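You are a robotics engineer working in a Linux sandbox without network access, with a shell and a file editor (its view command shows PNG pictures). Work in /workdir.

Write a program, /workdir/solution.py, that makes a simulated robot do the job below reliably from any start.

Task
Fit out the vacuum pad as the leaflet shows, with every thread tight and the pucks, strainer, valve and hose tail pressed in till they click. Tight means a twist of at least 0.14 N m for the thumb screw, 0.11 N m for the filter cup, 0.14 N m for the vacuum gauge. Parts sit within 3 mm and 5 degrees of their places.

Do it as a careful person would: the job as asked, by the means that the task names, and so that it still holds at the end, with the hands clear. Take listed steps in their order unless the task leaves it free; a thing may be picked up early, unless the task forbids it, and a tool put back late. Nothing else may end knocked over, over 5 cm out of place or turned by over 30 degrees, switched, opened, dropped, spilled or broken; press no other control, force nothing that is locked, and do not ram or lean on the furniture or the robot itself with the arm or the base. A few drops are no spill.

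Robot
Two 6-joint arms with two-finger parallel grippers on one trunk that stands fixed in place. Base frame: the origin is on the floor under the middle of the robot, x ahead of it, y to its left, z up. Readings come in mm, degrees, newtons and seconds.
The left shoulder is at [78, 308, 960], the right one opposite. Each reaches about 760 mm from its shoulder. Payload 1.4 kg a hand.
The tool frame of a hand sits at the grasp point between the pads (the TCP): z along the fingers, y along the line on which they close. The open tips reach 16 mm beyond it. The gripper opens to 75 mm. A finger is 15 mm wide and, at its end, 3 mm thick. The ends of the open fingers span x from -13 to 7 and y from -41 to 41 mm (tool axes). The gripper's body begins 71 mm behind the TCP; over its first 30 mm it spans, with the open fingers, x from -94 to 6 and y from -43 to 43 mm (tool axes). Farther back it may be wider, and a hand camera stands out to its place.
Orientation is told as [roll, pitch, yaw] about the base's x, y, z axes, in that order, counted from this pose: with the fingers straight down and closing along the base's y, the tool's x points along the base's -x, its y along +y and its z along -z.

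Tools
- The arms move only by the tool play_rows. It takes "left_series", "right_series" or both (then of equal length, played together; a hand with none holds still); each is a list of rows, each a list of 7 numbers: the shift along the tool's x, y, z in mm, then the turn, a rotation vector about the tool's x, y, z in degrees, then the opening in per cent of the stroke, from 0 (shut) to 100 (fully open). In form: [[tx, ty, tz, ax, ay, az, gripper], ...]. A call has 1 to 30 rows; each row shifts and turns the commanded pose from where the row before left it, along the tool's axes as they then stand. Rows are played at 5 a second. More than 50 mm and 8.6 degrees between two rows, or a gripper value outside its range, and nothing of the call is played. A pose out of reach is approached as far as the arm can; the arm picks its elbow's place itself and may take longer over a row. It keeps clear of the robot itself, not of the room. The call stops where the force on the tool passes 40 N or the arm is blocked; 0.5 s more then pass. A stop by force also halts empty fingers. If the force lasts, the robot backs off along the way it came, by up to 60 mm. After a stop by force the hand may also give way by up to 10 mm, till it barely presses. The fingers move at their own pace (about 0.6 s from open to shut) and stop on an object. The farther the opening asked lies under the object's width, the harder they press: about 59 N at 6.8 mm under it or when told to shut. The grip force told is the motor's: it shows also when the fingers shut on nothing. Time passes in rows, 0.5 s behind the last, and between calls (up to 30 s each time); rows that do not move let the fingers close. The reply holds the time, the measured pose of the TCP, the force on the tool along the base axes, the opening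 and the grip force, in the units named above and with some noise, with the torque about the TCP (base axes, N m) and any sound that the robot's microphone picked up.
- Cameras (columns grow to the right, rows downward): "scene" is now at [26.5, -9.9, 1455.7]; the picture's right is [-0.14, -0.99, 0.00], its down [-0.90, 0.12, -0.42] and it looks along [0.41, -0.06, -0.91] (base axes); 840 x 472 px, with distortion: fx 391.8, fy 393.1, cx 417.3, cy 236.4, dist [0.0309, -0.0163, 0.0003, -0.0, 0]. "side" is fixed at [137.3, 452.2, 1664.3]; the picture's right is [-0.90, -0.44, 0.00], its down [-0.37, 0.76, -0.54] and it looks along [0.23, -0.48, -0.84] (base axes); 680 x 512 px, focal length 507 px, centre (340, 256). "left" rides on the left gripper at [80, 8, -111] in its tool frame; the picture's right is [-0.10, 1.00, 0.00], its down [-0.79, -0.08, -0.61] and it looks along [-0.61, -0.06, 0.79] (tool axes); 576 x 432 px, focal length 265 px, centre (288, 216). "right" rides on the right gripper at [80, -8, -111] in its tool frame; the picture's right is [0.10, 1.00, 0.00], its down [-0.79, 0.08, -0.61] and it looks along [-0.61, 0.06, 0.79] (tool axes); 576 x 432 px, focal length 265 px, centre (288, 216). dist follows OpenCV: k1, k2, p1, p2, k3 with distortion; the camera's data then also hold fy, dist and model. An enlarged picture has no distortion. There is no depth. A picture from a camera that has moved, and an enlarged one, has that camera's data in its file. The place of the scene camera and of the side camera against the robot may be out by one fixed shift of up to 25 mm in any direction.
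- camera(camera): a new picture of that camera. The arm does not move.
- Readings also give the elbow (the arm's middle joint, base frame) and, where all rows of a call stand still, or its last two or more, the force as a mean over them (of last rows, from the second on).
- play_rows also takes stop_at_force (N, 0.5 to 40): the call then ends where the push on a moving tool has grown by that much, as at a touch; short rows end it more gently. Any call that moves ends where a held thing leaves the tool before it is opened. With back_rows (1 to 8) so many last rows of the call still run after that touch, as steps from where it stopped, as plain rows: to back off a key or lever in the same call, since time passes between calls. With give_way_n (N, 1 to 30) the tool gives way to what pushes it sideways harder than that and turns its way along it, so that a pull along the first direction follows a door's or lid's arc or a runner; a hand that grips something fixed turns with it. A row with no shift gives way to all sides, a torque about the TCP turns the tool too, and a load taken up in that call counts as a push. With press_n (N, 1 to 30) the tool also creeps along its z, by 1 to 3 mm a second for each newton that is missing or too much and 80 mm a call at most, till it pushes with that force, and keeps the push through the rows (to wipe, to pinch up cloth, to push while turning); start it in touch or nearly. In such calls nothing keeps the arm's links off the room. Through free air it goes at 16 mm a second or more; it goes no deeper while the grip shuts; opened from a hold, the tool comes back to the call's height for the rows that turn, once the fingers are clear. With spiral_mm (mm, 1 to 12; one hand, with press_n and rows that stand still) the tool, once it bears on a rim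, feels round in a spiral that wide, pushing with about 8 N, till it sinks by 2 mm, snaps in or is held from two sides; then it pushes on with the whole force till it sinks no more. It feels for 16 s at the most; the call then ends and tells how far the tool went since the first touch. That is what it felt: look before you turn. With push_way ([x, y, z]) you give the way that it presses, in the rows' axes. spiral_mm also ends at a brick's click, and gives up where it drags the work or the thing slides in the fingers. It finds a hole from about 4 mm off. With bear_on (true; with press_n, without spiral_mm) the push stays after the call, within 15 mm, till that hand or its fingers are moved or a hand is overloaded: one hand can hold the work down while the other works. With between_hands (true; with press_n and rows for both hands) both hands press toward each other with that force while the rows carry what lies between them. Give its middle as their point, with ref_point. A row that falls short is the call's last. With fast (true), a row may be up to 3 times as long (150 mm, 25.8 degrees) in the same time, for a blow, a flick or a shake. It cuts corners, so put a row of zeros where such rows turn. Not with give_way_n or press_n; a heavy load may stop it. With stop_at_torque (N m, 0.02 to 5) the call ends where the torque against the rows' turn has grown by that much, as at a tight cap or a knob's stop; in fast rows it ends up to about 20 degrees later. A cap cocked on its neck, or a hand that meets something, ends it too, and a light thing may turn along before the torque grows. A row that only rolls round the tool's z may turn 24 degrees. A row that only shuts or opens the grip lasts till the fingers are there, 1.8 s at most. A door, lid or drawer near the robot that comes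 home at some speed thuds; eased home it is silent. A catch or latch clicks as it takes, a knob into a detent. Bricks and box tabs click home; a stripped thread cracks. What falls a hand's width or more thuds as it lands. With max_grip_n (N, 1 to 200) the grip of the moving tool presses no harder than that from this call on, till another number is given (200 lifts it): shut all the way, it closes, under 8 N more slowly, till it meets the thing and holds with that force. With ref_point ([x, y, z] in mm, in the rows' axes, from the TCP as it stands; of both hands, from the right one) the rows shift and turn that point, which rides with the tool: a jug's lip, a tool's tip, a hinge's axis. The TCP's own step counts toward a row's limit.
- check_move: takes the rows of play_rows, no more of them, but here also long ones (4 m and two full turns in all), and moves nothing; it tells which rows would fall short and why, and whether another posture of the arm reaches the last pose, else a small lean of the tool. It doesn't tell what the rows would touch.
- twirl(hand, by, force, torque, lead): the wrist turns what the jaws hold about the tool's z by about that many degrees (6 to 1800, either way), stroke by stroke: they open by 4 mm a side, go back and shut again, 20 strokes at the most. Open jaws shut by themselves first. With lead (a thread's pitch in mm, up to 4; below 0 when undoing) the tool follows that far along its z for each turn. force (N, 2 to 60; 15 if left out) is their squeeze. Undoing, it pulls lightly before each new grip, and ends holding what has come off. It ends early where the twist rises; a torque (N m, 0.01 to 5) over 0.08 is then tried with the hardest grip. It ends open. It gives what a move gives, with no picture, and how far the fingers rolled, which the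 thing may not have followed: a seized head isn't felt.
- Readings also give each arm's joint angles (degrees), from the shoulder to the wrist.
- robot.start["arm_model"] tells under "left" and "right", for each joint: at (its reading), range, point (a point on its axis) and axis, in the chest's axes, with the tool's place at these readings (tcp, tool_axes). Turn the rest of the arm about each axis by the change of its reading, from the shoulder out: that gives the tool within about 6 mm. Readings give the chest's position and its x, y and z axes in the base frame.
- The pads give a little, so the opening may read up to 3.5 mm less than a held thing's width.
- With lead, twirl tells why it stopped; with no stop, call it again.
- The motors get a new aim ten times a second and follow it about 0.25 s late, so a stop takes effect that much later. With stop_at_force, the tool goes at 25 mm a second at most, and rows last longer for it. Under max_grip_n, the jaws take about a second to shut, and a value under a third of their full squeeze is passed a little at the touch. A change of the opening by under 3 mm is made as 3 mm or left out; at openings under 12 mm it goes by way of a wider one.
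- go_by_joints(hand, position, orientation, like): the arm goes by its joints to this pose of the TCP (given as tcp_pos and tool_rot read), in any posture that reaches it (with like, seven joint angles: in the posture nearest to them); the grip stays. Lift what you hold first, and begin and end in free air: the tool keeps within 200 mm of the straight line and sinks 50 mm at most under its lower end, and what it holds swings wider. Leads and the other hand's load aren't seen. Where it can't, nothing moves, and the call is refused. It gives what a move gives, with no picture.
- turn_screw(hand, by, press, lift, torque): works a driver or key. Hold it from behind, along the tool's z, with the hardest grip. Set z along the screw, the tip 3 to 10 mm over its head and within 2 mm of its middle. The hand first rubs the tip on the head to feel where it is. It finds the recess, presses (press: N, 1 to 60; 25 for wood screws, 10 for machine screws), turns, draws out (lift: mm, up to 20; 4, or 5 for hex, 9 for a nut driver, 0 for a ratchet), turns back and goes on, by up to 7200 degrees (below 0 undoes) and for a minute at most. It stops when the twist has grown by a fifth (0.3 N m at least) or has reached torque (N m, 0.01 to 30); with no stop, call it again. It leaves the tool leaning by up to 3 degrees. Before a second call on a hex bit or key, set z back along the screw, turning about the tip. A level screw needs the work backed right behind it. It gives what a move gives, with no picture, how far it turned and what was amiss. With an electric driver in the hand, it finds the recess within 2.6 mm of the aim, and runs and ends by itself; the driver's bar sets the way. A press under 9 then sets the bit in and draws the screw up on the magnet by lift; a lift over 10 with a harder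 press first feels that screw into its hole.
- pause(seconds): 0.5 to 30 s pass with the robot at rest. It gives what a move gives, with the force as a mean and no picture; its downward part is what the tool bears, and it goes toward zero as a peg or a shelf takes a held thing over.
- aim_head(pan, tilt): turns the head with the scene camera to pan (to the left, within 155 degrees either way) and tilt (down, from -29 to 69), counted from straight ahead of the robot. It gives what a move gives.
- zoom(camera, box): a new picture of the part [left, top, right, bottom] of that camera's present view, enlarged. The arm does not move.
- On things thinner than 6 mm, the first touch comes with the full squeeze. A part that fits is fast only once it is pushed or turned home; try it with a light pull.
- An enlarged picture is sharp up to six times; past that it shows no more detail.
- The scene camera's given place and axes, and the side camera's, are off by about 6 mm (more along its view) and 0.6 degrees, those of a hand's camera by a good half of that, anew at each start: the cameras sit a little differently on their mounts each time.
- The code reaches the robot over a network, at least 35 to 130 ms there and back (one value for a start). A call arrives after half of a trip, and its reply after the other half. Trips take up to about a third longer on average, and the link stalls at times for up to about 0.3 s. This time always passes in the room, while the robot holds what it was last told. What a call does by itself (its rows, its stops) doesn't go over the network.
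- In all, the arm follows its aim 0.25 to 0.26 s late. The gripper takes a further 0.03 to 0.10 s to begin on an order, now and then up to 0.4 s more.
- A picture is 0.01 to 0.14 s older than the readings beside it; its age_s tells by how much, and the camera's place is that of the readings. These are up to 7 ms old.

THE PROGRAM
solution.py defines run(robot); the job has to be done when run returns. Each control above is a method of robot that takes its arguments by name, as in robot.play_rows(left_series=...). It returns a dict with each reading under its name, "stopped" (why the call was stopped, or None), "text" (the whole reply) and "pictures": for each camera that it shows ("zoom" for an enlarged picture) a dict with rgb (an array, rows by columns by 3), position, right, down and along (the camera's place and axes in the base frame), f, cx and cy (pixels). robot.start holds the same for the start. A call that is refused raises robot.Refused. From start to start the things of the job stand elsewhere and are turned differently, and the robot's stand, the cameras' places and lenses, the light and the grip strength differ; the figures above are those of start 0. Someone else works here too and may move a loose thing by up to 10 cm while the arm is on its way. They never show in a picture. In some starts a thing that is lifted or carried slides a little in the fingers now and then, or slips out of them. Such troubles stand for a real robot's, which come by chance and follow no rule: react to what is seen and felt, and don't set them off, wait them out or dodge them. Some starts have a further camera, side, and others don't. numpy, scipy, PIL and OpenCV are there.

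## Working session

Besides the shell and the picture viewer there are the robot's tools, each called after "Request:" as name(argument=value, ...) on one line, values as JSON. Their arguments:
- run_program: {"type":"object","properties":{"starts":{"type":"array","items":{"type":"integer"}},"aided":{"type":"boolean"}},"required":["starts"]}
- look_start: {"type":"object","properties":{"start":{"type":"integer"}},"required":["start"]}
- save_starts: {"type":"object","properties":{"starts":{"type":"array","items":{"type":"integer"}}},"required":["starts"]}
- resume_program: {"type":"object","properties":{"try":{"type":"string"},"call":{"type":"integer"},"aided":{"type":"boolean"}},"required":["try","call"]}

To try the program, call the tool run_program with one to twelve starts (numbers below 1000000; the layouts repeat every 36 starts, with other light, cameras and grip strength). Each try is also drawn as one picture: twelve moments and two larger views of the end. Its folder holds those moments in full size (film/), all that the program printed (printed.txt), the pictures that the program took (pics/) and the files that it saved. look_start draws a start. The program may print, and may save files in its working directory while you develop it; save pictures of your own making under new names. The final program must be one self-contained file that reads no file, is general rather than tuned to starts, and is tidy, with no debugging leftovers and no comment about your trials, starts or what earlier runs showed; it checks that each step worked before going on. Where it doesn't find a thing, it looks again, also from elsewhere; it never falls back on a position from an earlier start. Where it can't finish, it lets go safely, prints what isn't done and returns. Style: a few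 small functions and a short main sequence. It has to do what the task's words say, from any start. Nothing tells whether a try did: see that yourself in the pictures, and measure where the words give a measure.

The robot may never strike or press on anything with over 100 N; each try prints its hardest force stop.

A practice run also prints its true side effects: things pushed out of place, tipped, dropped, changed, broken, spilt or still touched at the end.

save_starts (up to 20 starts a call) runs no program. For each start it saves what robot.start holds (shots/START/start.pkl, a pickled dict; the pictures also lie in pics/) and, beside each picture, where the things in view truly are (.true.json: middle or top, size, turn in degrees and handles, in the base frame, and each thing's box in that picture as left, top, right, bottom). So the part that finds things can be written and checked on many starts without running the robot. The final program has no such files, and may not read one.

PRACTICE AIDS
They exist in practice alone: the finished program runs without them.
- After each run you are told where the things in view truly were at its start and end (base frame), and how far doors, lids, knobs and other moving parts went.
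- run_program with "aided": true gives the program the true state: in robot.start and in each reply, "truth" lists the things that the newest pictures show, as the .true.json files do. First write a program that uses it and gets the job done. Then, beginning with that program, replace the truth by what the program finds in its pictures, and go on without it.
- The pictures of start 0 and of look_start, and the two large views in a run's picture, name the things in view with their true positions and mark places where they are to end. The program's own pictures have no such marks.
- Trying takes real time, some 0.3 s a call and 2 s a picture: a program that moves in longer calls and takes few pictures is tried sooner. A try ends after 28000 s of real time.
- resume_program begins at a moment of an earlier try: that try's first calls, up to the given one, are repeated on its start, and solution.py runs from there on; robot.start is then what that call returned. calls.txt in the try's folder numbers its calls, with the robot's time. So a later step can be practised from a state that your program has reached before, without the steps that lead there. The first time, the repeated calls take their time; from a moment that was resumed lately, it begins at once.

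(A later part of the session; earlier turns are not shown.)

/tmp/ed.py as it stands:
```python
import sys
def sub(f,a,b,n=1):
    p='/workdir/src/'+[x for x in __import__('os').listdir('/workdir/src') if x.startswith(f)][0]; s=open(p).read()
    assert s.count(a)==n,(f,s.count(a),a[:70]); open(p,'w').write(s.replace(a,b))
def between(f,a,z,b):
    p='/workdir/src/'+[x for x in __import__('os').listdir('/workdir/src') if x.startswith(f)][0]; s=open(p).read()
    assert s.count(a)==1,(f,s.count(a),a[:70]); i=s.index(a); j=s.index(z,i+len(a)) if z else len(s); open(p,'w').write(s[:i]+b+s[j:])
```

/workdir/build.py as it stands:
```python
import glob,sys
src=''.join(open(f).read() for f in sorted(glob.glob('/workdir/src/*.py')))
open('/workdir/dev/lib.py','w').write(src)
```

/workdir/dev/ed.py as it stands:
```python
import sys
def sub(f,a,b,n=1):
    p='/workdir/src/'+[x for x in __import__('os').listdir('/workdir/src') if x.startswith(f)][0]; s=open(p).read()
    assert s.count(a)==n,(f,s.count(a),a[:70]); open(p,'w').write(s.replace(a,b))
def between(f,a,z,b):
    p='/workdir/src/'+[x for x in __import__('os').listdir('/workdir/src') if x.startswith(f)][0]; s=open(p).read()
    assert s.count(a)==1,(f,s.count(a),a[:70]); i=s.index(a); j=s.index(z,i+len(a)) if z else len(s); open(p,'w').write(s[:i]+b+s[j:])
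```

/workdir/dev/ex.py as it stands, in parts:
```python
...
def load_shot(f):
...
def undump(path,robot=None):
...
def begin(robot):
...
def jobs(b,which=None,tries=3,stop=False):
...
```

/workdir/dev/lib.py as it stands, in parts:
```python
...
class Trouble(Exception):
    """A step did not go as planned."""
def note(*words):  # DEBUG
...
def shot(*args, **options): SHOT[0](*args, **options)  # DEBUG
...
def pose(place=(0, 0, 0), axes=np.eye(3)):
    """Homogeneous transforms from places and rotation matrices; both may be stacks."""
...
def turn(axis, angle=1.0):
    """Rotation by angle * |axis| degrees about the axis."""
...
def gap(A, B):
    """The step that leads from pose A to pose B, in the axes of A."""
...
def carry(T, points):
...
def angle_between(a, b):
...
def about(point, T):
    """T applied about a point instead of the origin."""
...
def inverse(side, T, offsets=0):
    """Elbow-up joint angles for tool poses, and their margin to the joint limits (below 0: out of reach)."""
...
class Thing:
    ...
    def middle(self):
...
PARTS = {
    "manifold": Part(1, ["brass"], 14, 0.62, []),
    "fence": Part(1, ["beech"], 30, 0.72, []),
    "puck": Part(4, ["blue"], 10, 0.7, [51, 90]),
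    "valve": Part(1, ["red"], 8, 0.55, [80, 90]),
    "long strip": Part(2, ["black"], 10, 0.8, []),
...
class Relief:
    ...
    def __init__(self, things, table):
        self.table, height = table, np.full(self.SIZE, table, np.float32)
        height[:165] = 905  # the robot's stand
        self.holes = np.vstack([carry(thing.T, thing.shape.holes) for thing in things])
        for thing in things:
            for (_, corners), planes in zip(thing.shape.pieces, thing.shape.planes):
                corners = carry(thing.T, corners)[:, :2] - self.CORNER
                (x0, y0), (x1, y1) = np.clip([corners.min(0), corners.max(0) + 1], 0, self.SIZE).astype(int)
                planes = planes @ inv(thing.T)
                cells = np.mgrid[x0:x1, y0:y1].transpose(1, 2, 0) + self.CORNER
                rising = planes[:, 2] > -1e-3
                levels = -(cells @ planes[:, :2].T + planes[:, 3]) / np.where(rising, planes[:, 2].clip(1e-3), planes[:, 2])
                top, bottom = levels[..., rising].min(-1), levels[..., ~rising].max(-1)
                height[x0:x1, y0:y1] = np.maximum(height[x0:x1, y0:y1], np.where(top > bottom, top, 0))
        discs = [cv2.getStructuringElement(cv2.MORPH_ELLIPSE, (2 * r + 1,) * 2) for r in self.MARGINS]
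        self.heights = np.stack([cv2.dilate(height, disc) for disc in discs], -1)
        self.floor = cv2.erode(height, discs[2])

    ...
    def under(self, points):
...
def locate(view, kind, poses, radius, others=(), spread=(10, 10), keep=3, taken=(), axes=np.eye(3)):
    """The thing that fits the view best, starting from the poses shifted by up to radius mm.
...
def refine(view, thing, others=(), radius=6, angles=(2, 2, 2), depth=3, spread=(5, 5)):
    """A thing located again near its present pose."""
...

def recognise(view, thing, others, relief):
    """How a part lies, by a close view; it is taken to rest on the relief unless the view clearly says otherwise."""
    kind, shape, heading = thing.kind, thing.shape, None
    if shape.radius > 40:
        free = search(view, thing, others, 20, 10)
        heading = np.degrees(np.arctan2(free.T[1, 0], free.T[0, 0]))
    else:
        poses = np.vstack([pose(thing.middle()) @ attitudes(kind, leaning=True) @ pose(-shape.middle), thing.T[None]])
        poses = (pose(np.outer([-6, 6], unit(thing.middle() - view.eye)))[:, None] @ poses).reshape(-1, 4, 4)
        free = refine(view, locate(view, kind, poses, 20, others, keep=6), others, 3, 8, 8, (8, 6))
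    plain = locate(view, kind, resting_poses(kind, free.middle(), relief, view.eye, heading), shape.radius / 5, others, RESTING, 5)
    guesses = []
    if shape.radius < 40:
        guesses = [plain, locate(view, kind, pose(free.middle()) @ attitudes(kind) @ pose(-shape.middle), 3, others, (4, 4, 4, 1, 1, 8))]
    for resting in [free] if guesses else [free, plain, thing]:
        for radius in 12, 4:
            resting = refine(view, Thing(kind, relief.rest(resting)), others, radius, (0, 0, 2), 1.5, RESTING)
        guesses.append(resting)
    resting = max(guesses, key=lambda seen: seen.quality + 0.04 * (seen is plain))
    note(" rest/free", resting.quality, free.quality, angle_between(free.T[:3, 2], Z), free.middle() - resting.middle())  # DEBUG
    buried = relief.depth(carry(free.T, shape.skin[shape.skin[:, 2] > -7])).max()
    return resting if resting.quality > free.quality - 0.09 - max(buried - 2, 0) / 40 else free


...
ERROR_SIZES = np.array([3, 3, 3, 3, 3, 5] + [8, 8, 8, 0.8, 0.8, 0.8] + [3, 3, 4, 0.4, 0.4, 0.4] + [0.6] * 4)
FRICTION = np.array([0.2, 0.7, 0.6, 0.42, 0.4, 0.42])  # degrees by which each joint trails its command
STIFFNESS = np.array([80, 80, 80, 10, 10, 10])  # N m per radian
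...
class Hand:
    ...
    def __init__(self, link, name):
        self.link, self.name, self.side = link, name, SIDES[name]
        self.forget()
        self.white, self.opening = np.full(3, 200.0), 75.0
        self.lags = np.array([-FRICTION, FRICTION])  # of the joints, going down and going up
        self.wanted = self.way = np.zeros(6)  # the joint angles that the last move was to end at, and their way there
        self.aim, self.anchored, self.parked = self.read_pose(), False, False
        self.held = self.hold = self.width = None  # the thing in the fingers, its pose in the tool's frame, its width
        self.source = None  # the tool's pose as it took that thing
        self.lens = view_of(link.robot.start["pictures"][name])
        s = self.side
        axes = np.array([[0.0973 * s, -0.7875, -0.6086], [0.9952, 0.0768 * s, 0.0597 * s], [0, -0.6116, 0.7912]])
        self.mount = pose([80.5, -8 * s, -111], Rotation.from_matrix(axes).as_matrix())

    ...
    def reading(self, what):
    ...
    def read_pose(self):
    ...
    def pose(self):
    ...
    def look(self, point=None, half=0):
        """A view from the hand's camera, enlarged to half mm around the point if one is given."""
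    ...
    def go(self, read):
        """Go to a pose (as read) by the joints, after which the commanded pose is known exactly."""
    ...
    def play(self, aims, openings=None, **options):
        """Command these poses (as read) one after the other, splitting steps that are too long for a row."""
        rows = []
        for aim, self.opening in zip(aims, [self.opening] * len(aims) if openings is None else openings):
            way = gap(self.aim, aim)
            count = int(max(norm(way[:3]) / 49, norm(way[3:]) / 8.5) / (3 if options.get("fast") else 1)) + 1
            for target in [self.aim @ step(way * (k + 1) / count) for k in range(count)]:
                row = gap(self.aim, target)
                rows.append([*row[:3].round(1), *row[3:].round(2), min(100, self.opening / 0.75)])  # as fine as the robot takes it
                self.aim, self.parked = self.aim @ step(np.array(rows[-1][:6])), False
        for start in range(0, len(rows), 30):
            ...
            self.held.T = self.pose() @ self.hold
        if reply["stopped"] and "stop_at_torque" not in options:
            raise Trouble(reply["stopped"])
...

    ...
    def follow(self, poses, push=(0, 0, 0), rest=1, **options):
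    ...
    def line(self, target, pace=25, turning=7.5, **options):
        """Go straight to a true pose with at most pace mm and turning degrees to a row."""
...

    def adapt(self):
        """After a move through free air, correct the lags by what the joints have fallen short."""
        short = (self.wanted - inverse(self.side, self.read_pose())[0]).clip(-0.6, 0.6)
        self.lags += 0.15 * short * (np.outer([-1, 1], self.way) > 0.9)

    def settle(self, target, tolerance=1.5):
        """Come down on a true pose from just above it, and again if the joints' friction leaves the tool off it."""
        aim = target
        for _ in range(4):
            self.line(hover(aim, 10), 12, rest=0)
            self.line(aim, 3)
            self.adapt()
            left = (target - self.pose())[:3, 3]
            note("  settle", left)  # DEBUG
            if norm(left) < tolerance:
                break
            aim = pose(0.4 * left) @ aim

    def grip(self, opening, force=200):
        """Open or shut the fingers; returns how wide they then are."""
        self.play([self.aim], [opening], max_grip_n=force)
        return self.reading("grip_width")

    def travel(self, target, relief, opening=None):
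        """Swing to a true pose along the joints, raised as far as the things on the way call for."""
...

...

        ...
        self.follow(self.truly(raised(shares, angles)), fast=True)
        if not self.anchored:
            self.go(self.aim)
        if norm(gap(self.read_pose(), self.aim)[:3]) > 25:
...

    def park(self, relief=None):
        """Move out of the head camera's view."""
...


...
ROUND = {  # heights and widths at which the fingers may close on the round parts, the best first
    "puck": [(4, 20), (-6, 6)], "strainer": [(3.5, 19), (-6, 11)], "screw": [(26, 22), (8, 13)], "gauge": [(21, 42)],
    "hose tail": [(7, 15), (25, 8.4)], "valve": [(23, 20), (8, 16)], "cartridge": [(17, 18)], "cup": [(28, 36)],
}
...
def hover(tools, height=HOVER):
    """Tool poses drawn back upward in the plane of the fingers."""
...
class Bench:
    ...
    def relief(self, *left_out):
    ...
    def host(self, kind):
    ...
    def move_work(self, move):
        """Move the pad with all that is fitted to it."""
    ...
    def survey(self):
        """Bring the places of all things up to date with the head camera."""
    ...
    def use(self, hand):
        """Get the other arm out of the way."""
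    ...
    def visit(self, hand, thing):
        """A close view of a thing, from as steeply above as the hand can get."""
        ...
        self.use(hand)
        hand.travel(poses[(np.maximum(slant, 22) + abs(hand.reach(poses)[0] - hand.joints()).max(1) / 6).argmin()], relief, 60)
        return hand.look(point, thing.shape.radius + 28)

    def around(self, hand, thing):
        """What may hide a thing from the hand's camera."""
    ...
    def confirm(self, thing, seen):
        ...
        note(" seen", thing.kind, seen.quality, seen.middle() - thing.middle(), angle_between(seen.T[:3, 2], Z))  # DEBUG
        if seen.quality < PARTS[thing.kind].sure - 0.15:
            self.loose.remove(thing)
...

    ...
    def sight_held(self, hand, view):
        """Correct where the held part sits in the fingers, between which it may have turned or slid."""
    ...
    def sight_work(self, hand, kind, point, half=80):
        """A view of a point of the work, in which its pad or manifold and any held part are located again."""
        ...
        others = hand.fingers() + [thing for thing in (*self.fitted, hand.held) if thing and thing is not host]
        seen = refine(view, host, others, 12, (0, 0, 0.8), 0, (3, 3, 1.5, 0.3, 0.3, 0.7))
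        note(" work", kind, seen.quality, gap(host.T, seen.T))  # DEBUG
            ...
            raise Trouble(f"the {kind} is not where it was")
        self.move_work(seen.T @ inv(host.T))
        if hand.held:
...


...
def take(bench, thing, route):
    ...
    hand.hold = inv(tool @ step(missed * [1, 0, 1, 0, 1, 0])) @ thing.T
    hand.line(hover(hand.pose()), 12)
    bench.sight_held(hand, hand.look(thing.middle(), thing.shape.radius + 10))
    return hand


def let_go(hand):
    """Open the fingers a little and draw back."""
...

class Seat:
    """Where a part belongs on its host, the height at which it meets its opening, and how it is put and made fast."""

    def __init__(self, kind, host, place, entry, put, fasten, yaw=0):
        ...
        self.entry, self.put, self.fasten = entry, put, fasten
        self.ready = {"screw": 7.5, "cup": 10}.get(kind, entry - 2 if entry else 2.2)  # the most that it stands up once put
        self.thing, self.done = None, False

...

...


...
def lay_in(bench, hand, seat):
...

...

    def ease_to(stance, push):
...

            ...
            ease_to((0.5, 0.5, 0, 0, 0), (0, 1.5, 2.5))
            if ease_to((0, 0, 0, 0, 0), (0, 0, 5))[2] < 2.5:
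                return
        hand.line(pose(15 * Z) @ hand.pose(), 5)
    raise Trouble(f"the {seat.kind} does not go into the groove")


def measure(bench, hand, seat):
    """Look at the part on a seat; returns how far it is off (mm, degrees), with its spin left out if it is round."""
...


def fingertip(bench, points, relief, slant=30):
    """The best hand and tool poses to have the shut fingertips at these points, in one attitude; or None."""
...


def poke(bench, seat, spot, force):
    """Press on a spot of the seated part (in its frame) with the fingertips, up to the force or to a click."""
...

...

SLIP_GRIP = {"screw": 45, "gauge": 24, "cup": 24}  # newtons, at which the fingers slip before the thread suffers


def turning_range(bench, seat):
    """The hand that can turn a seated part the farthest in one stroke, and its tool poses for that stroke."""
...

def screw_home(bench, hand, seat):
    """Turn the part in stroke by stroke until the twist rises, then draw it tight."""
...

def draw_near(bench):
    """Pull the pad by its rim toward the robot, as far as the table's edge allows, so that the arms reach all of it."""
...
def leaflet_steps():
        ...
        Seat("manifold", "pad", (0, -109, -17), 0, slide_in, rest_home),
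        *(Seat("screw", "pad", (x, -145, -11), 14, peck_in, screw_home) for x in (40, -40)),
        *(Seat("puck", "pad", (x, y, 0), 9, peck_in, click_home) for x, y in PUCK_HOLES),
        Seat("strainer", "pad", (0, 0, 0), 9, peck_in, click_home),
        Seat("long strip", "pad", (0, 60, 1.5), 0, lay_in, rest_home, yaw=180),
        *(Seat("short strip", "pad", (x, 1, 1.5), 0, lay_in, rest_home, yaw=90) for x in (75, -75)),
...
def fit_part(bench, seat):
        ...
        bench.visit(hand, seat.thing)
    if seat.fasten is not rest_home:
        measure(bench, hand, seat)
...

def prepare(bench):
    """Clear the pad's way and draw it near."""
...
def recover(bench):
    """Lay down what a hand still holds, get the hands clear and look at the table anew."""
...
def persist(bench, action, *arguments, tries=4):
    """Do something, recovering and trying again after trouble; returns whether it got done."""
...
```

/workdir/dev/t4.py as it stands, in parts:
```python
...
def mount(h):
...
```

View /workdir/pics/m.png

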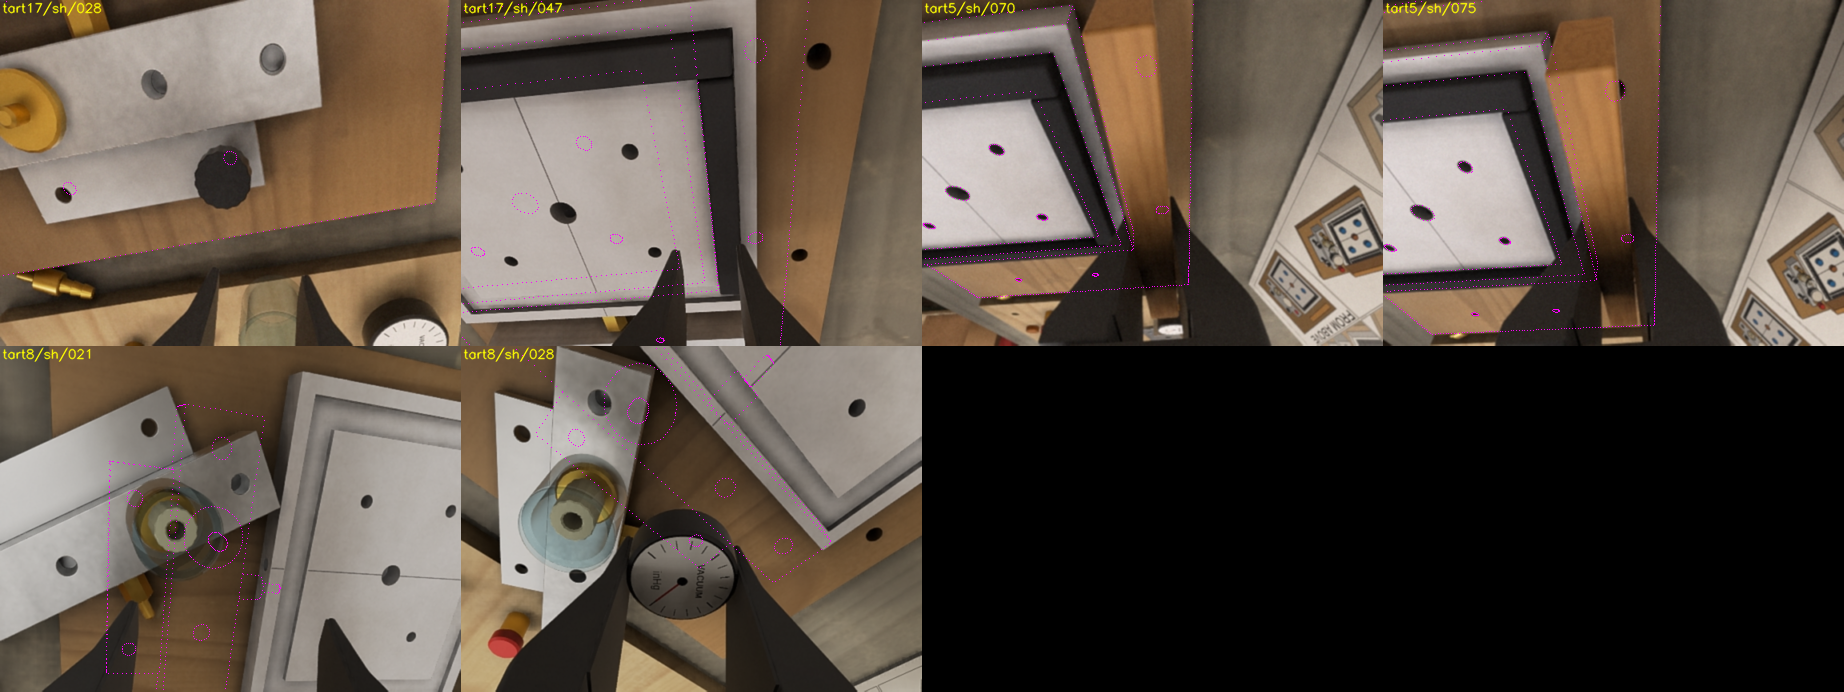

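```bash
cd /workdir && cat > dev/q4.py <<'E'
from ex import *
import glob
S=leaflet_steps()
for f in sorted(glob.glob('/workdir/runs/039*/sh/*measure.pkl')):
    v,(t,),o,_=load_shot(f)
    if not('strip' in t.kind or t.kind=='fence'): continue
    pad=[x for x in o if x.kind=='pad'][0]; seat=min((s for s in S if s.kind==t.kind),key=lambda s:norm((pad.T@s.T)[:3,3]-t.T[:3,3])); place=pad.T@seat.T
    o2=o+[Thing('plate',pad.T@pose(2*Z))]*('strip' in t.kind)
    poses=(place@pose(np.outer(np.arange(0,13,2),Z)))
    r=locate(v,t.kind,poses,1,o2,(1,1,3,2,2,1),5)
    print(f[19:-12],t.kind[:5],'sl%d'%angle_between(v.eye-t.middle(),Z),'old',gap(place,t.T)[:3],'new %.2f'%r.quality,gap(place,r.T))
E
OMP_NUM_THREADS=1 python3 dev/q4.py; grep -h "poke" runs/03[4-9]*/log.txt | tail -22
```

```text
tart12/sh/015 fence sl35 old [ 4.   0.5 10.7] new 0.76 [ 1.2  0.2 15.4  0.3 -1.6  0.3]
tart12/sh/016 fence sl18 old [2.  0.6 8.2] new 0.77 [-0.8  1.   4.9 -0.2  0.1  0.5]
tart12/sh/017 fence sl28 old [-0.3  0.  -0.5] new 0.83 [ 0.9  0.8  2.6 -0.6 -0.5  0.3]
tart17/sh/034 long  sl23 old [ 3.3 -0.6  5.7] new 0.81 [ 0.4 -0.8 10.3 -0.2 -0.2 -0.1]
tart17/sh/035 long  sl20 old [ 3.3 -1.1  5.7] new 0.83 [ 0.7 -1.2  6.4 -2.8 -0.7 -0. ]
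tart17/sh/042 long  sl24 old [0.5 0.2 0.4] new 0.89 [-0.5  0.5  0.7  0.   0.1 -0.1]
tart17/sh/053 short sl25 old [ 2.5 -0.5  8.7] new 0.77 [ 1.2 -1.  10.7  0.1 -0.1  0. ]
tart17/sh/054 short sl21 old [1.9 0.5 3.8] new 0.88 [ 1.5  0.7  3.2 -0.  -1.5 -0. ]
tart5/sh/018 long  sl25 old [ 0.1 -0.8  6.7] new 0.83 [ 0.1 -1.2  9.1  0.5 -0.4 -0. ]
tart5/sh/019 long  sl20 old [ 0.7 -1.   8.2] new 0.79 [ 0.9 -1.4 12.1  1.2  0.1 -0.1]
tart5/sh/037 short sl23 old [ 5.4 -0.6  6.4] new 0.76 [ 0.9 -1.1 11.2  0.3 -0.4  0. ]
tart5/sh/038 short sl15 old [-0.2  0.6  6.8] new 0.81 [-0.2  1.2 13.1 -0.5  0.6  0. ]
tart5/sh/047 short sl24 old [ 6.1 -0.4  8.4] new 0.83 [-1.1  0.2  8.4  0.6 -0.  -0.1]
tart5/sh/048 short sl18 old [ 4.4 -0.4  6.3] new 0.83 [ 1.3 -0.6  9.1 -3.2  0.  -0. ]
tart5/sh/057 long  sl24 old [ 5.  -0.8  6. ] new 0.83 [ 0.3 -1.   9.2 -0.7 -0.9 -0.1]
tart5/sh/058 long  sl21 old [-0.4 -2.7  5.8] new 0.87 [ 0.4 -0.2  0.5 -0.4  0.  -0. ]
  poke 12.38 [-1.5, -1.1, 10.6] [ 0.7 -3.1 -0.7] 92.71
  poke 16.5 [-0.1, 0.2, 17.7] [ 0.8 -3.3 -1.3] 92.03
  poke 4.12 [-0.6, -0.3, 3.6] [ 0.8 -0.1 -0.2] 89.4
  poke 8.25 [-0.1, -0.8, 7.6] [ 0.9 -0.4 -0.5] 89.25
  poke 12.38 [-1.8, -0.2, 10.6] [ 0.6  0.1 -0.6] 88.73
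  poke 16.5 [0.7, 0.5, 15.3] [ 1.7 -0.2 -0.8] 88.11
  poke 20.62 [-1.9, 0.4, 17.9] [-0.1 -0.6 -1. ] 87.33
  poke 4.0 [-1.3, 1.3, 1.5] [ -5.3   3.5 -12.2] 84.03
  poke 8.0 [2.5, -0.7, 8.2] [-5.1  3.5 -1.5] 71.86
  poke 12.0 [-0.3, 1.1, 13.6] [-6.1  3.7 -1.4] 70.35
  poke 16.0 [-1.6, 1.9, 17.2] [-6.3  4.2 -1.2] 68.95
  poke 20.0 [-0.2, 1.2, 22.4] [-7.7  4.8 -1.9] 67.78
  poke 4.0 [-0.7, 0.5, 1.3] [-2.4  1.2 -4.6] 76.52
  poke 8.0 [-0.5, -0.2, 8.9] [-2.9  1.1 -1.2] 71.87
  poke 12.0 [-1.9, 1.9, 11.9] [-2.9  1.8 -1.3] 70.66
  poke 16.0 [-2.1, 0.2, 16.9] [-3.1  1.8 -0.6] 69.37
  poke 20.0 [0.6, -0.9, 20.7] [-3.5  1.9 -0.6] 68.78
  poke 4.0 [-1.2, 0.5, 2.4] [ 0.2 -0.6  0. ] 90.11
  poke 8.0 [-2.1, 0.1, 7.1] [ 0.3 -0.7 -0.3] 90.13
  poke 12.0 [-0.6, -0.9, 11.3] [ 0.6 -1.3 -0.4] 89.83
  poke 16.0 [0.5, -0.1, 15.5] [ 0.3 -0.8 -0.2] 89.45
  poke 20.0 [0.1, 0.0, 19.4] [ 0.4 -1.2 -0.3] 89.25
```

```bash
cd /workdir && grep -h -o "stopped.*" runs/03*/log.txt | sed 's/[0-9.]\+/N/g' | sort | uniq -c | sort -rn | cut -c1-220 | head; grep -h -A14 "^strokes" runs/039_start12/log.txt runs/039_start17/log.txt | cut -c1-120 | head -40; grep -h -B1 -A3 "down \[" runs/03[4-9]*/log.txt | grep "down \[\|measure" | tail -24 | cut -c1-100
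```

```text
      5 stopped in row N (right hand): the torque grew by the amount asked; the commanded pose is now the measured one
      3 stopped in row N (right hand): the held thing left the tool; the commanded pose is now the measured one N
      1 stopped in row N (right hand): the held thing left the tool; the commanded pose is now the measured one
      1 stopped in row N (right hand): it sank and bears again, or is held from two sides; the commanded pose is now the measured one ['the right tool went since the first touch: [N, N, -N]']
      1 stopped in row N (right hand): it sank and bears again, or is held from two sides; the commanded pose is now the measured one ['the right tool went since the first touch: [-N, N, -N]']
      1 stopped in row N (right hand): it sank and bears again, or is held from two sides; the commanded pose is now the measured one ['the right tool went since the first touch: [-N, -N, -N]']
strokes right 21
  stroke 344.5 20.9 [   0.5    0.5    0.5    0.    -0.  -160.4] 0.07 
  stroke 353.8 21.1 [  -1.1   -0.     2.6    0.2   -0.6 -160.5] 0.03 
  stroke 363.6 21.0 [  -0.9    0.1    2.3    0.2   -0.1 -160.4] 0.05 
  stroke 373.3 21.1 [  -1.3    0.2    3.5    0.2   -0.3 -160.5] 0.04 
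  stroke 382.3 21.1 [  -1.2    0.3    4.     0.    -0.  -160.6] 0.04 
  stroke 392.0 21.1 [  -1.1    0.5    3.     0.6   -0.6 -160.5] 0.02 
  stroke 401.2 21.1 [  -2.1   -0.2    3.     0.5   -0.1 -160.5] 0.06 
  stroke 411.2 21.0 [  -0.9    0.     3.3    0.4   -0.7 -160.6] 0.05 
  stroke 419.7 21.1 [  -1.     0.3    2.9    0.3   -0.1 -160.3] 0.01 
  stroke 429.7 21.1 [  -0.8   -0.     3.2    0.2   -0.6 -160.3] 0.03 
  stroke 438.8 21.1 [  -0.6    0.3    2.4   -0.1   -0.  -161.2] 0.2 
  stroke 448.0 21.3 [  -1.4    0.     4.9    0.5   -0.2 -161. ] 0.15 
  stroke 458.3 21.0 [   0.5    0.7    5.2   -0.1   -0.3 -161.4] 0.15 
  stroke 468.9 21.0 [  -0.2    1.2    5.4    0.1   -0.3 -160.8] 0.13 
  down [ 1.6 -0.3  6.7  0.1 -0.3  0.3] 2.8
measure fence 0.8 [ 4.   0.5 10.7  0.3 -0.9  0.3]
   #15 measure
  down [-0.2  0.3  4.9  0.2  0.3  0.1] 2.7
measure screw 0.76 [-0.3  0.5  4.4 -0.2  0.   0. ]
   #26 measure
  down [ 1.3 -2.4  5.3 -0.   0.4 -0.2] 3.5
measure cartridge 0.47 [-0.4 -0.1  0.2 -0.1  0.   0. ]
   #12 measure
  down [ 1.1 -1.7  2.3  0.1 -0.6 -0.1] 3.2
measure cup 0.68 [ 0.1  0.2  4.  -0.2  0.1  0. ]
   #18 measure
```

```bash
cd /workdir/dev && cat > p2.py <<'E'
from ed import *
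# ---- relief: the groove
sub('b_','''                height[x0:x1, y0:y1] = np.maximum(height[x0:x1, y0:y1], np.where(top > bottom, top, 0))
''','''                if thing.kind == "pad" and corners is not None and top.size:
                    top -= 5 * (abs((abs(carry(inv(thing.T), np.dstack([cells, top]))[..., :2]) - GROOVE).max(-1)) < 6.6) * (top > table + 30)
                height[x0:x1, y0:y1] = np.maximum(height[x0:x1, y0:y1], np.where(top > bottom, top, 0))
''')
between('b_','                if thing.kind == "pad" and corners is not None','                height[x0:x1, y0:y1] =','''                if thing.kind == "pad":
                    x, y, z = np.moveaxis(carry(inv(thing.T), np.dstack([cells, top])), -1, 0)
                    top -= 5 * (z > -1) * (abs(np.maximum(abs(x) - 75, abs(y) - 60)) < 6.6)  # the groove
''')
# ---- arm
between('e_','    def adapt(self):','    def grip(self','''    def adapt(self):
        """After a move through free air, correct the lags by what the joints have fallen short."""
        short = self.wanted - inverse(self.side, self.read_pose())[0]
        if abs(short).max() < 1.5:
            self.lags += 0.15 * short.clip(-0.6, 0.6) * (np.outer([-1, 1], self.way) > 0.9)
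            self.lags = self.lags.clip(LAGS - 0.6, LAGS + 0.6)

    def settle(self, target, tolerance=1.5):
        """Come down on a true pose from just above it, and again if the joints' friction leaves the tool off it."""
        aim = target
        for _ in range(4):
            self.line(hover(aim, 10), 12, rest=0)
            self.line(aim, 3)
            left = (target - self.pose())[:3, 3]
            note("  settle", left)  # DEBUG
            if left[2] < -3.5:
                break
            self.adapt()
            if norm(left) < tolerance:
                break
            aim = pose(0.4 * left) @ aim

''')
sub('e_','FRICTION = np.array([0.2, 0.7, 0.6, 0.42, 0.4, 0.42])  # degrees by which each joint trails its command','LAGS = np.outer([-1, 1], [0.2, 0.7, 0.6, 0.42, 0.4, 0.42])  # degrees by which each joint trails, going down and going up')
sub('e_','        self.lags = np.array([-FRICTION, FRICTION])  # of the joints, going down and going up\n','        self.lags = LAGS.copy()\n')
sub('e_','''        if reply["stopped"] and "stop_at_torque" not in options:''','''        if reply["stopped"] and "torque" not in reply["stopped"]:''')
between('e_','''        if not self.anchored:
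            self.go(self.aim)''','    def park(','''        if not self.anchored or norm(gap(self.read_pose(), self.aim)[:3]) > 12:
            note("anchor", self.anchored, gap(self.read_pose(), self.aim), self.link.reply["text"][:150] * self.anchored)  # DEBUG
            self.go(self.aim)
        if norm(gap(self.read_pose(), self.aim)[:3]) > 25:
            self.anchored = False
            raise Trouble(f"the {self.name} arm did not get to its aim")
        self.adapt()

''')
# ---- bench
sub('g_','np.maximum(slant, 22) + abs','abs(slant - 30).clip(4) + abs')
sub('g_','if seen.quality < PARTS[thing.kind].sure - 0.15:','if not convincing(seen):')
sub('d_','''def recognise(view''','''def convincing(seen):
    """Whether a match in a close view is good enough; the gauge's thin bezel never matches as well as the others."""
    return seen.quality > (0.46 if seen.kind == "gauge" else 0.56)


def recognise(view''')
between('g_','        seen = refine(view, host, others, 12,','        self.move_work(seen.T','''        for radius, least in (10, 0.55), (30, 0.62), (5, 0.45):
            seen = refine(view, host, others, radius, (0, 0, radius / 12), 0, (3, 3, 1.5, 0.3, 0.3, 0.7))
            note(" work", kind, seen.quality, gap(host.T, seen.T))  # DEBUG
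            if seen.quality > least:
                break
        else:
            shot("lost work", view, [seen], others=others)  # DEBUG
            raise Trouble(f"the {kind} is not where it was")
''')
# ---- skills
sub('h_','''    hand.line(hover(hand.pose()), 12)
    bench.sight_held(hand, hand.look(thing.middle(), thing.shape.radius + 10))
    return hand
''','''    lift(hand)
    if "strip" in thing.kind:
        tell_side(hand, (width + hand.reading("grip_width")) / 2)
    bench.sight_held(hand, hand.look(thing.middle(), thing.shape.radius + 10))
    return hand


def lift(hand):
    """Raise the held part, or leave it where it is if it is stuck there."""
    here = hand.pose()
    hand.line(hover(here), 12)
    if hover(here)[2, 3] - hand.pose()[2, 3] > 6:
        hand.line(here, 12)
        raise Trouble(f"the {let_go(hand).kind} is stuck")


def tell_side(hand, width):
    """A strip is a millimetre higher than wide, so the fingers' width tells which of its faces they hold."""
    note(" strip width", width, hand.width)  # DEBUG
    if abs(hand.hold[1, 1]) < 0.95 and abs(hand.hold[1, 2]) < 0.95:
        return
    hand.width = 13 if width > 11.2 else 12
    if (hand.width == 13) != (abs(hand.hold[1, 2]) > 0.7):
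        hand.hold = hand.hold @ turn(X, 90)
        hand.held.T = hand.pose() @ hand.hold
''')
sub('h_','''            if ease_to((0, 0, 0, 0, 0), (0, 0, 5))[2] < 2.5:
                return
''','''            for x, y in (-1, 0), (0, -1), (1, 0), (0, 1):
                ease_to((x, y, 0, 0, 0), (1.5 * x, 1.5 * y, 3))
            if ease_to((0, 0, 0, 0, 0), (0, 0, 5))[2] < 2.8:
                return
''')
between('h_','def measure(','def fingertip(','''def unseat(bench, seat, reason):
    """Count the part on a seat as loose again."""
    bench.fitted.remove(seat.thing)
    bench.loose.append(seat.thing)
    seat.thing = None
    raise Trouble(f"the {seat.kind} {reason}")


def behold(bench, hand, seat):
    """Look whether the part stands on its seat; returns how far it is off (mm, degrees)."""
    thing, kind = seat.thing, seat.kind
    for again in False, True:
        if again or angle_between(carry(hand.pose(), hand.mount[:3, 3]) - thing.middle(), Z) > 50:
            bench.visit(hand, thing)
        view = bench.sight_work(hand, seat.host, thing.middle(), max(70, thing.shape.radius + 20))
        others, place = bench.around(hand, thing), seat.pose(bench)
        if kind in ROUND:
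            seen = locate(view, kind, place @ pose(np.outer(np.arange(0, 13, 2), Z)), 0.5, others, (0.4, 0.4, 4, 1.5, 1.5, 1))
        else:
            seen = locate(view, kind, place @ pose(np.outer([0, 5, 10], Z)[:3 if kind == "fence" else 1]), 3, others, (2, 1.5), 1)
        off = gap(place, seen.T)
        note("measure", kind, seen.quality, off)  # DEBUG
        shot("measure", view, [seen], others=others, crop=(thing.middle(), thing.shape.radius + 20))  # DEBUG
        thing.T = seen.T
        if seen.quality > 0.44 and norm(off[:2]) < 4.5 and off[2] < seat.ready:
            return off
    unseat(bench, seat, "is not on its seat")


''')
between('h_','def poke(','SLIP_GRIP =','''def poke(bench, seat, x, force):
    """Press on the part, x from its middle, up to the force or to a click; returns how far it then stands up."""
    spot = carry(seat.pose(bench), np.array([x, 0, seat.thing.shape.corners[:, 2].max()]))
    hand, (tool,) = fingertip(bench, [spot], bench.relief(seat.thing))
    tool, clicks = inv(bench.pad.T) @ tool, bench.link.clicks
    bench.use(hand)
    hand.travel(pose(35 * Z) @ bench.pad.T @ tool, bench.relief(), 0)
    bench.sight_work(hand, seat.host, spot)
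    tool, rise = bench.pad.T @ tool, np.clip(gap(seat.pose(bench), seat.thing.T)[2], 0, 12)
    hand.settle(pose((rise + 5) * Z) @ tool)
    hand.line(pose((rise - 3) * Z) @ tool, 1.5)

    def press(push):
        hand.follow([pose((hand.pose() - tool)[2, 3] * Z) @ tool], -push * Z, rest=2)
        note("  poke", push, hand.reading("ft_force"), hand.pose()[:3, 3] - tool[:3, 3])  # DEBUG

    for push in np.linspace(0, force, int(force / 4) + 1)[1:]:
        if bench.link.clicks == clicks:
            press(push)
    press(4)
    rise = (hand.pose() - tool)[2, 3]
    hand.line(pose(35 * Z) @ tool)
    hand.grip(50)
    seat.thing.T = seat.pose(bench) @ pose(max(rise, 0) * Z)
    note("stands", seat.kind, rise)  # DEBUG
    return rise


def rest_home(bench, seat):
    off = gap(seat.pose(bench), seat.thing.T)
    if norm(off[:3]) > 2.6 or norm(off[3:]) > 3:
        unseat(bench, seat, "does not lie right")


def click_home(bench, seat):
    for _ in range(3):
        rise = poke(bench, seat, 0, 4 if bench.link.clicks > seat.clicks else 33)
        if bench.link.clicks > seat.clicks and abs(rise) < FLUSH:
            return
    unseat(bench, seat, "does not click home")


def press_home(bench, seat):
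    reach = 0 if seat.kind in ROUND else seat.thing.shape.corners[:, 0].max() - 15
    for _ in range(2):
        rises = [poke(bench, seat, x, 8 if "strip" in seat.kind else 20) for x in {-reach, reach}]
        if max(map(abs, rises)) < FLUSH:
            return
    unseat(bench, seat, "does not go down")


''')
between('h_','def screw_home(','def draw_near(','''def twist(bench, seat, way, most):
    """Turn the part in (way 1) or out (way -1) by up to so many degrees; returns after how many it was tight, or None."""
    hand, tools = turning_range(bench, seat)
    width, before = ROUND[seat.kind][0][1], bench.pad.T
    bench.use(hand)
    hand.travel(hover(tools[::way][0], 30), bench.relief(), width + 9)
    rise = behold(bench, hand, seat)[2]
    tools = pose(rise / 2 * Z) @ bench.pad.T @ inv(before) @ tools[::way]
    hand.settle(tools[0])
    hand.width, span, stops, turned = width, 10 * (len(tools) - 1), 0, 0
    slow = about(seat.pose(bench)[:3, 3], turn(Z, -np.arange(1, min(span, 70), 4))) @ tools[0]
    note("strokes", hand.name, span, way)  # DEBUG
    while turned < most and stops < 2:
        reached = norm(gap(hand.pose(), tools)[:, 3:], axis=1).argmin()
        hand.play([hand.aim], [width + 9])
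        hand.follow(np.vstack([tools[reached::-2], tools[:1]]), fast=True)
        hand.grip(0, SLIP_GRIP[seat.kind] * (1 if way > 0 else 1.4))
        stop = {"stop_at_torque": TIGHT if stops else 0.13} if way > 0 else {}
        reply = hand.follow(slow if stops else tools[::2], -2.5 * Z * (way > 0), rest=0, fast=True, **stop)
        stops, turned = stops + 1 if reply["stopped"] else 0, turned + span
        note("  stroke", reply["time"], hand.reading("grip_width"), gap(tools[0], hand.pose()), hand.reading("ft_torque")[2], stops)  # DEBUG
    PROBE[0](bench, hand, seat, tools)  # DEBUG
    let_go(hand)
    return turned if stops == 2 else None


def screw_home(bench, seat):
    """Turn the part in till it is tight, and out again if it got tight before it was down."""
    for _ in range(3):
        turned = twist(bench, seat, 1, 3600)
        rise = poke(bench, seat, 0, 4)
        if turned and abs(rise) < FLUSH:
            return
        if turned:
            twist(bench, seat, -1, turned + 200)
    raise Trouble(f"the {seat.kind} does not get tight")


''')
sub('h_','''SLIP_GRIP = {"screw": 45, "gauge": 24, "cup": 24}  # newtons, at which the fingers slip before the thread suffers
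''','''SLIP_GRIP = {"screw": 45, "gauge": 24, "cup": 24}  # newtons, at which the fingers slip before the thread suffers
TIGHT = 0.19  # N m
''')
sub('h_','''class Seat:''','''FLUSH = 2.2  # how far a part that is home may seem to stand up


class Seat:''')
sub('h_','''{"screw": 7.5, "cup": 10}.get(kind, entry - 2 if entry else 2.2)''','''{"screw": 7.5, "cup": 10, "fence": 20}.get(kind, entry - 2 if entry else 5)''')
sub('h_','self.thing, self.done = None, False','self.thing, self.done, self.clicks = None, False, 0')
# ---- main
sub('i_','Seat("screw", "pad", (x, -145, -11), 14,','Seat("screw", "manifold", (x, -36, 6), 14,')
sub('i_','lay_in, rest_home','lay_in, press_home',3)
between('i_','    if seat.fasten is not rest_home:','def prepare','''    behold(bench, hand, seat)
    seat.fasten(bench, seat)
    seat.thing.T, seat.done = seat.pose(bench) if seat.kind != "manifold" else seat.thing.T, True


''')
sub('i_','                hand.line(hover(hand.pose()), 12)\n','                lift(hand)\n')
E
python3 p2.py && cd .. && python3 build.py && cat > solution.py <<'E'
import sys; sys.path.insert(0,'/workdir/dev')
from ex import *
@safe
def run(robot):
    b=begin(robot); print(persist(b,prepare,tries=2)); b.survey(); jobs(b,None,3); recover(b)
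E
python3 -c "
import sys; sys.path.insert(0,'dev')
from ex import *
b=undump('dev/ck/t4.pkl'); r=b.relief(); p=carry(b.pad.T,np.array([[75,0,0],[0,60,0],[0,0,0],[86,0,0],[100,0,0],[0,-60,0.]])); print(r.under(p)[:,0]-b.table)"
```

```text
[32. 32. 37. 37. 20. 32.]
```

Request:
run_program(starts=[8,0,4,7])

```text
start 8: the program ran to its end; ended at 5256 s after 3457 calls; force stops 0; side effects: none; picture: runs/041_start8/film.png
truly, at the start (base frame, mm): vacuum pad middle [430.0, -90.0, 758.0], turned -90.0 degrees; long seal strip middle [429.0, 278.0, 764.0], turned -91.0 degrees; long seal strip middle [460.0, 236.0, 764.0], turned -90.0 degrees; short seal strip middle [460.0, 192.0, 764.0], turned -90.0 degrees; short seal strip middle [460.0, 148.0, 764.0], turned -90.0 degrees; wooden fence middle [460.0, 100.0, 770.0], turned 0.0 degrees; manifold block middle [509.0, -434.0, 778.0], turned -122.0 degrees; filter cartridge middle [382.0, -326.0, 770.0], turned -160.0 degrees; thumb screw middle [320.0, -400.0, 767.0], turned -90.0 degrees; thumb screw middle [320.0, -455.0, 767.0], turned -90.0 degrees; bronze strainer middle [320.0, -345.0, 758.0], turned -90.0 degrees; support puck middle [351.0, 319.0, 748.0], turned -167.0 degrees; support puck middle [398.0, 368.0, 748.0], turned -178.0 degrees; support puck middle [276.0, 77.0, 750.0], turned 90.0 degrees; support puck middle [253.0, 189.0, 748.0], turned 16.0 degrees; filter cup middle [428.0, -261.0, 778.0], turned 77.0 degrees
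truly, at the end (base frame, mm): vacuum pad middle [380.0, -90.0, 758.0], turned -90.0 degrees; long seal strip middle [365.0, -102.0, 779.0], turned -90.0 degrees; long seal strip middle [381.0, 215.0, 764.0], turned -62.0 degrees; short seal strip middle [442.0, -38.0, 781.0], turned -180.0 degrees; short seal strip middle [291.0, -43.0, 779.0], turned 180.0 degrees; wooden fence middle [480.0, -42.0, 772.0], turned -90.0 degrees; manifold block middle [366.0, -152.0, 780.0], turned -90.0 degrees; filter cartridge middle [337.0, -150.0, 802.0], turned 45.0 degrees; thumb screw middle [406.0, -187.0, 775.0], turned -133.0 degrees; thumb screw middle [326.0, -187.0, 776.0], turned -102.0 degrees; bronze strainer middle [366.0, -42.0, 777.0], turned -91.0 degrees; support puck middle [404.0, -15.0, 777.0], turned -37.0 degrees; support puck middle [404.0, -69.0, 777.0], turned 34.0 degrees; support puck middle [328.0, -15.0, 777.0], turned -139.0 degrees; support puck middle [328.0, -69.0, 777.0], turned 20.0 degrees; filter cup middle [338.0, -151.0, 804.0], turned 168.0 degrees
True
0 manif ok 39; 1 screw ok 474; 2 screw ok 715; 3 puck ok 324; 4 puck ok 171; 5 puck ok 105; 6 puck ok 87; 7 strai ok 56; 8 long  FAIL 294; 9 short ok 280; 10 short ok 311; 11 long  ok 396; 12 fence ok 85; 13 cartr ok 58; 14 cup ok 347; 15 gauge FAIL 1262; 16 hose  ok 63; 17 valve ok 57; cpu 483

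start 0: the program ran to its end; ended at 3488 s after 2405 calls; force stops 0; side effects: none; picture: runs/041_start0/film.png
truly, at the start (base frame, mm): vacuum pad middle [489.0, -85.0, 758.0], turned -89.0 degrees; long seal strip middle [510.0, 280.0, 764.0], turned -90.0 degrees; long seal strip middle [510.0, 236.0, 764.0], turned -90.0 degrees; short seal strip middle [510.0, 192.0, 764.0], turned -90.0 degrees; short seal strip middle [510.0, 148.0, 764.0], turned -90.0 degrees; wooden fence middle [510.0, 100.0, 770.0], turned 0.0 degrees; manifold block middle [566.0, -417.0, 778.0], turned -113.0 degrees; filter cartridge middle [479.0, -241.0, 752.0], turned -74.0 degrees; thumb screw middle [370.0, -400.0, 767.0], turned -90.0 degrees; thumb screw middle [351.0, -518.0, 748.0], turned -82.0 degrees; bronze strainer middle [353.0, -214.0, 748.0], turned -6.0 degrees; support puck middle [349.0, 369.0, 748.0], turned 54.0 degrees; support puck middle [370.0, 215.0, 757.0], turned -90.0 degrees; support puck middle [328.0, 183.0, 748.0], turned 171.0 degrees; support puck middle [370.0, 115.0, 757.0], turned -90.0 degrees; filter cup middle [423.0, -342.0, 778.0], turned 87.0 degrees
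truly, at the end (base frame, mm): vacuum pad middle [487.0, -88.0, 758.0], turned -89.0 degrees; long seal strip middle [471.0, 19.0, 779.0], turned -89.0 degrees; long seal strip middle [473.0, -100.0, 779.0], turned -89.0 degrees; short seal strip middle [397.0, -42.0, 779.0], turned -179.0 degrees; short seal strip middle [547.0, -39.0, 781.0], turned -179.0 degrees; wooden fence middle [596.0, -38.0, 768.0], turned -93.0 degrees; manifold block middle [475.0, -152.0, 780.0], turned -89.0 degrees; filter cartridge middle [447.0, -152.0, 802.0], turned -136.0 degrees; thumb screw middle [435.0, -187.0, 780.0], turned 107.0 degrees; thumb screw middle [515.0, -185.0, 779.0], turned -117.0 degrees; bronze strainer middle [472.0, -41.0, 777.0], turned -121.0 degrees; support puck middle [510.0, -13.0, 777.0], turned 40.0 degrees; support puck middle [434.0, -14.0, 777.0], turned 62.0 degrees; support puck middle [435.0, -68.0, 777.0], turned 126.0 degrees; support puck middle [511.0, -67.0, 777.0], turned 31.0 degrees; filter cup middle [447.0, -152.0, 804.0], turned 95.0 degrees
False
0 manif ok 96; 1 screw FAIL 357; 2 screw FAIL 591; 3 puck ok 94; 4 puck ok 63; 5 puck ok 70; 6 puck ok 56; 7 strai ok 150; 8 long  FAIL 513; 9 short ok 94; 10 short ok 192; 11 long  ok 120; 12 fence FAIL 52; 13 cartr ok 66; 14 cup ok 361; 15 gauge FAIL 204; 16 hose  ok 78; 17 valve FAIL 177; cpu 461

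start 4: the program ran to its end; ended at 5233 s after 3456 calls; force stops 0; side effects: none; picture: runs/041_start4/film.png
truly, at the start (base frame, mm): vacuum pad middle [430.0, -90.0, 758.0], turned -90.0 degrees; long seal strip middle [460.0, 280.0, 764.0], turned -90.0 degrees; long seal strip middle [430.0, 240.0, 764.0], turned 93.0 degrees; short seal strip middle [276.0, 302.0, 760.0], turned -130.0 degrees; short seal strip middle [473.0, 169.0, 764.0], turned 59.0 degrees; wooden fence middle [460.0, 100.0, 770.0], turned 0.0 degrees; manifold block middle [481.0, -510.0, 774.0], turned 3.0 degrees; filter cartridge middle [356.0, -343.0, 770.0], turned -14.0 degrees; thumb screw middle [320.0, -400.0, 767.0], turned -90.0 degrees; thumb screw middle [371.0, -507.0, 748.0], turned -179.0 degrees; bronze strainer middle [320.0, -345.0, 758.0], turned -90.0 degrees; support puck middle [392.0, 320.0, 747.0], turned 7.0 degrees; support puck middle [351.0, 365.0, 748.0], turned 92.0 degrees; support puck middle [279.0, 82.0, 748.0], turned -51.0 degrees; support puck middle [320.0, 115.0, 757.0], turned -90.0 degrees; filter cup middle [448.0, -327.0, 778.0], turned 145.0 degrees
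truly, at the end (base frame, mm): vacuum pad middle [345.0, -88.0, 758.0], turned -89.0 degrees; long seal strip middle [331.0, 222.0, 764.0], turned -30.0 degrees; long seal strip middle [331.0, -100.0, 779.0], turned 90.0 degrees; short seal strip middle [255.0, -38.0, 779.0], turned -179.0 degrees; short seal strip middle [405.0, -37.0, 779.0], turned 0.0 degrees; wooden fence middle [444.0, -38.0, 772.0], turned -89.0 degrees; manifold block middle [331.0, -150.0, 780.0], turned -90.0 degrees; filter cartridge middle [303.0, -149.0, 802.0], turned -114.0 degrees; thumb screw middle [371.0, -185.0, 780.0], turned -107.0 degrees; thumb screw middle [291.0, -185.0, 780.0], turned -136.0 degrees; bronze strainer middle [330.0, -40.0, 777.0], turned 166.0 degrees; support puck middle [292.0, -13.0, 777.0], turned -138.0 degrees; support puck middle [292.0, -67.0, 777.0], turned -78.0 degrees; support puck middle [368.0, -13.0, 777.0], turned -98.0 degrees; support puck middle [368.0, -67.0, 777.0], turned -138.0 degrees; filter cup middle [303.0, -149.0, 806.0], turned -39.0 degrees
True
0 manif ok 75; 1 screw FAIL 676; 2 screw FAIL 739; 3 puck ok 217; 4 puck ok 60; 5 puck ok 46; 6 puck ok 63; 7 strai ok 54; 8 long  FAIL 444; 9 short ok 99; 10 short FAIL 262; 11 long  ok 293; 12 fence ok 87; 13 cartr ok 55; 14 cup ok 505; 15 gauge ok 1308; 16 hose  ok 49; 17 valve ok 51; cpu 456

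start 7: the program ran to its end; ended at 5723 s after 3640 calls; force stops 0; side effects: none; picture: runs/041_start7/film.png
truly, at the start (base frame, mm): vacuum pad middle [461.0, -81.0, 758.0], turned -92.0 degrees; long seal strip middle [278.0, 178.0, 746.0], turned -178.0 degrees; long seal strip middle [454.0, 299.0, 764.0], turned -105.0 degrees; short seal strip middle [460.0, 192.0, 764.0], turned -90.0 degrees; short seal strip middle [460.0, 148.0, 764.0], turned -90.0 degrees; wooden fence middle [460.0, 100.0, 770.0], turned 0.0 degrees; manifold block middle [460.0, -411.0, 778.0], turned -90.0 degrees; filter cartridge middle [378.0, -333.0, 770.0], turned -167.0 degrees; thumb screw middle [464.0, -502.0, 748.0], turned -51.0 degrees; thumb screw middle [274.0, -450.0, 748.0], turned -133.0 degrees; bronze strainer middle [320.0, -345.0, 758.0], turned -90.0 degrees; support puck middle [294.0, 353.0, 748.0], turned 150.0 degrees; support puck middle [339.0, 339.0, 748.0], turned -33.0 degrees; support puck middle [320.0, 165.0, 757.0], turned -90.0 degrees; support puck middle [320.0, 115.0, 757.0], turned -90.0 degrees; filter cup middle [459.0, -325.0, 778.0], turned 38.0 degrees
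truly, at the end (base frame, mm): vacuum pad middle [378.0, -79.0, 758.0], turned -91.0 degrees; long seal strip middle [364.0, -91.0, 779.0], turned -91.0 degrees; long seal strip middle [366.0, 29.0, 779.0], turned -91.0 degrees; short seal strip middle [440.0, -31.0, 779.0], turned 179.0 degrees; short seal strip middle [290.0, -28.0, 779.0], turned 179.0 degrees; wooden fence middle [479.0, -33.0, 772.0], turned -91.0 degrees; manifold block middle [363.0, -141.0, 780.0], turned -91.0 degrees; filter cartridge middle [335.0, -139.0, 802.0], turned 30.0 degrees; thumb screw middle [402.0, -177.0, 775.0], turned -144.0 degrees; thumb screw middle [322.0, -175.0, 775.0], turned -134.0 degrees; bronze strainer middle [365.0, -31.0, 777.0], turned -3.0 degrees; support puck middle [328.0, -3.0, 777.0], turned 178.0 degrees; support puck middle [327.0, -57.0, 777.0], turned -125.0 degrees; support puck middle [403.0, -59.0, 777.0], turned -136.0 degrees; support puck middle [404.0, -5.0, 777.0], turned -122.0 degrees; filter cup middle [335.0, -139.0, 809.0], turned -95.0 degrees
True
0 manif ok 42; 1 screw ok 514; 2 screw ok 764; 3 puck ok 185; 4 puck ok 55; 5 puck ok 69; 6 puck ok 88; 7 strai FAIL 288; 8 long  ok 112; 9 short ok 84; 10 short ok 73; 11 long  ok 83; 12 fence ok 84; 13 cartr ok 54; 14 cup FAIL 1056; 15 gauge FAIL 1836; 16 hose  ok 103; 17 valve ok 102; cpu 371
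```

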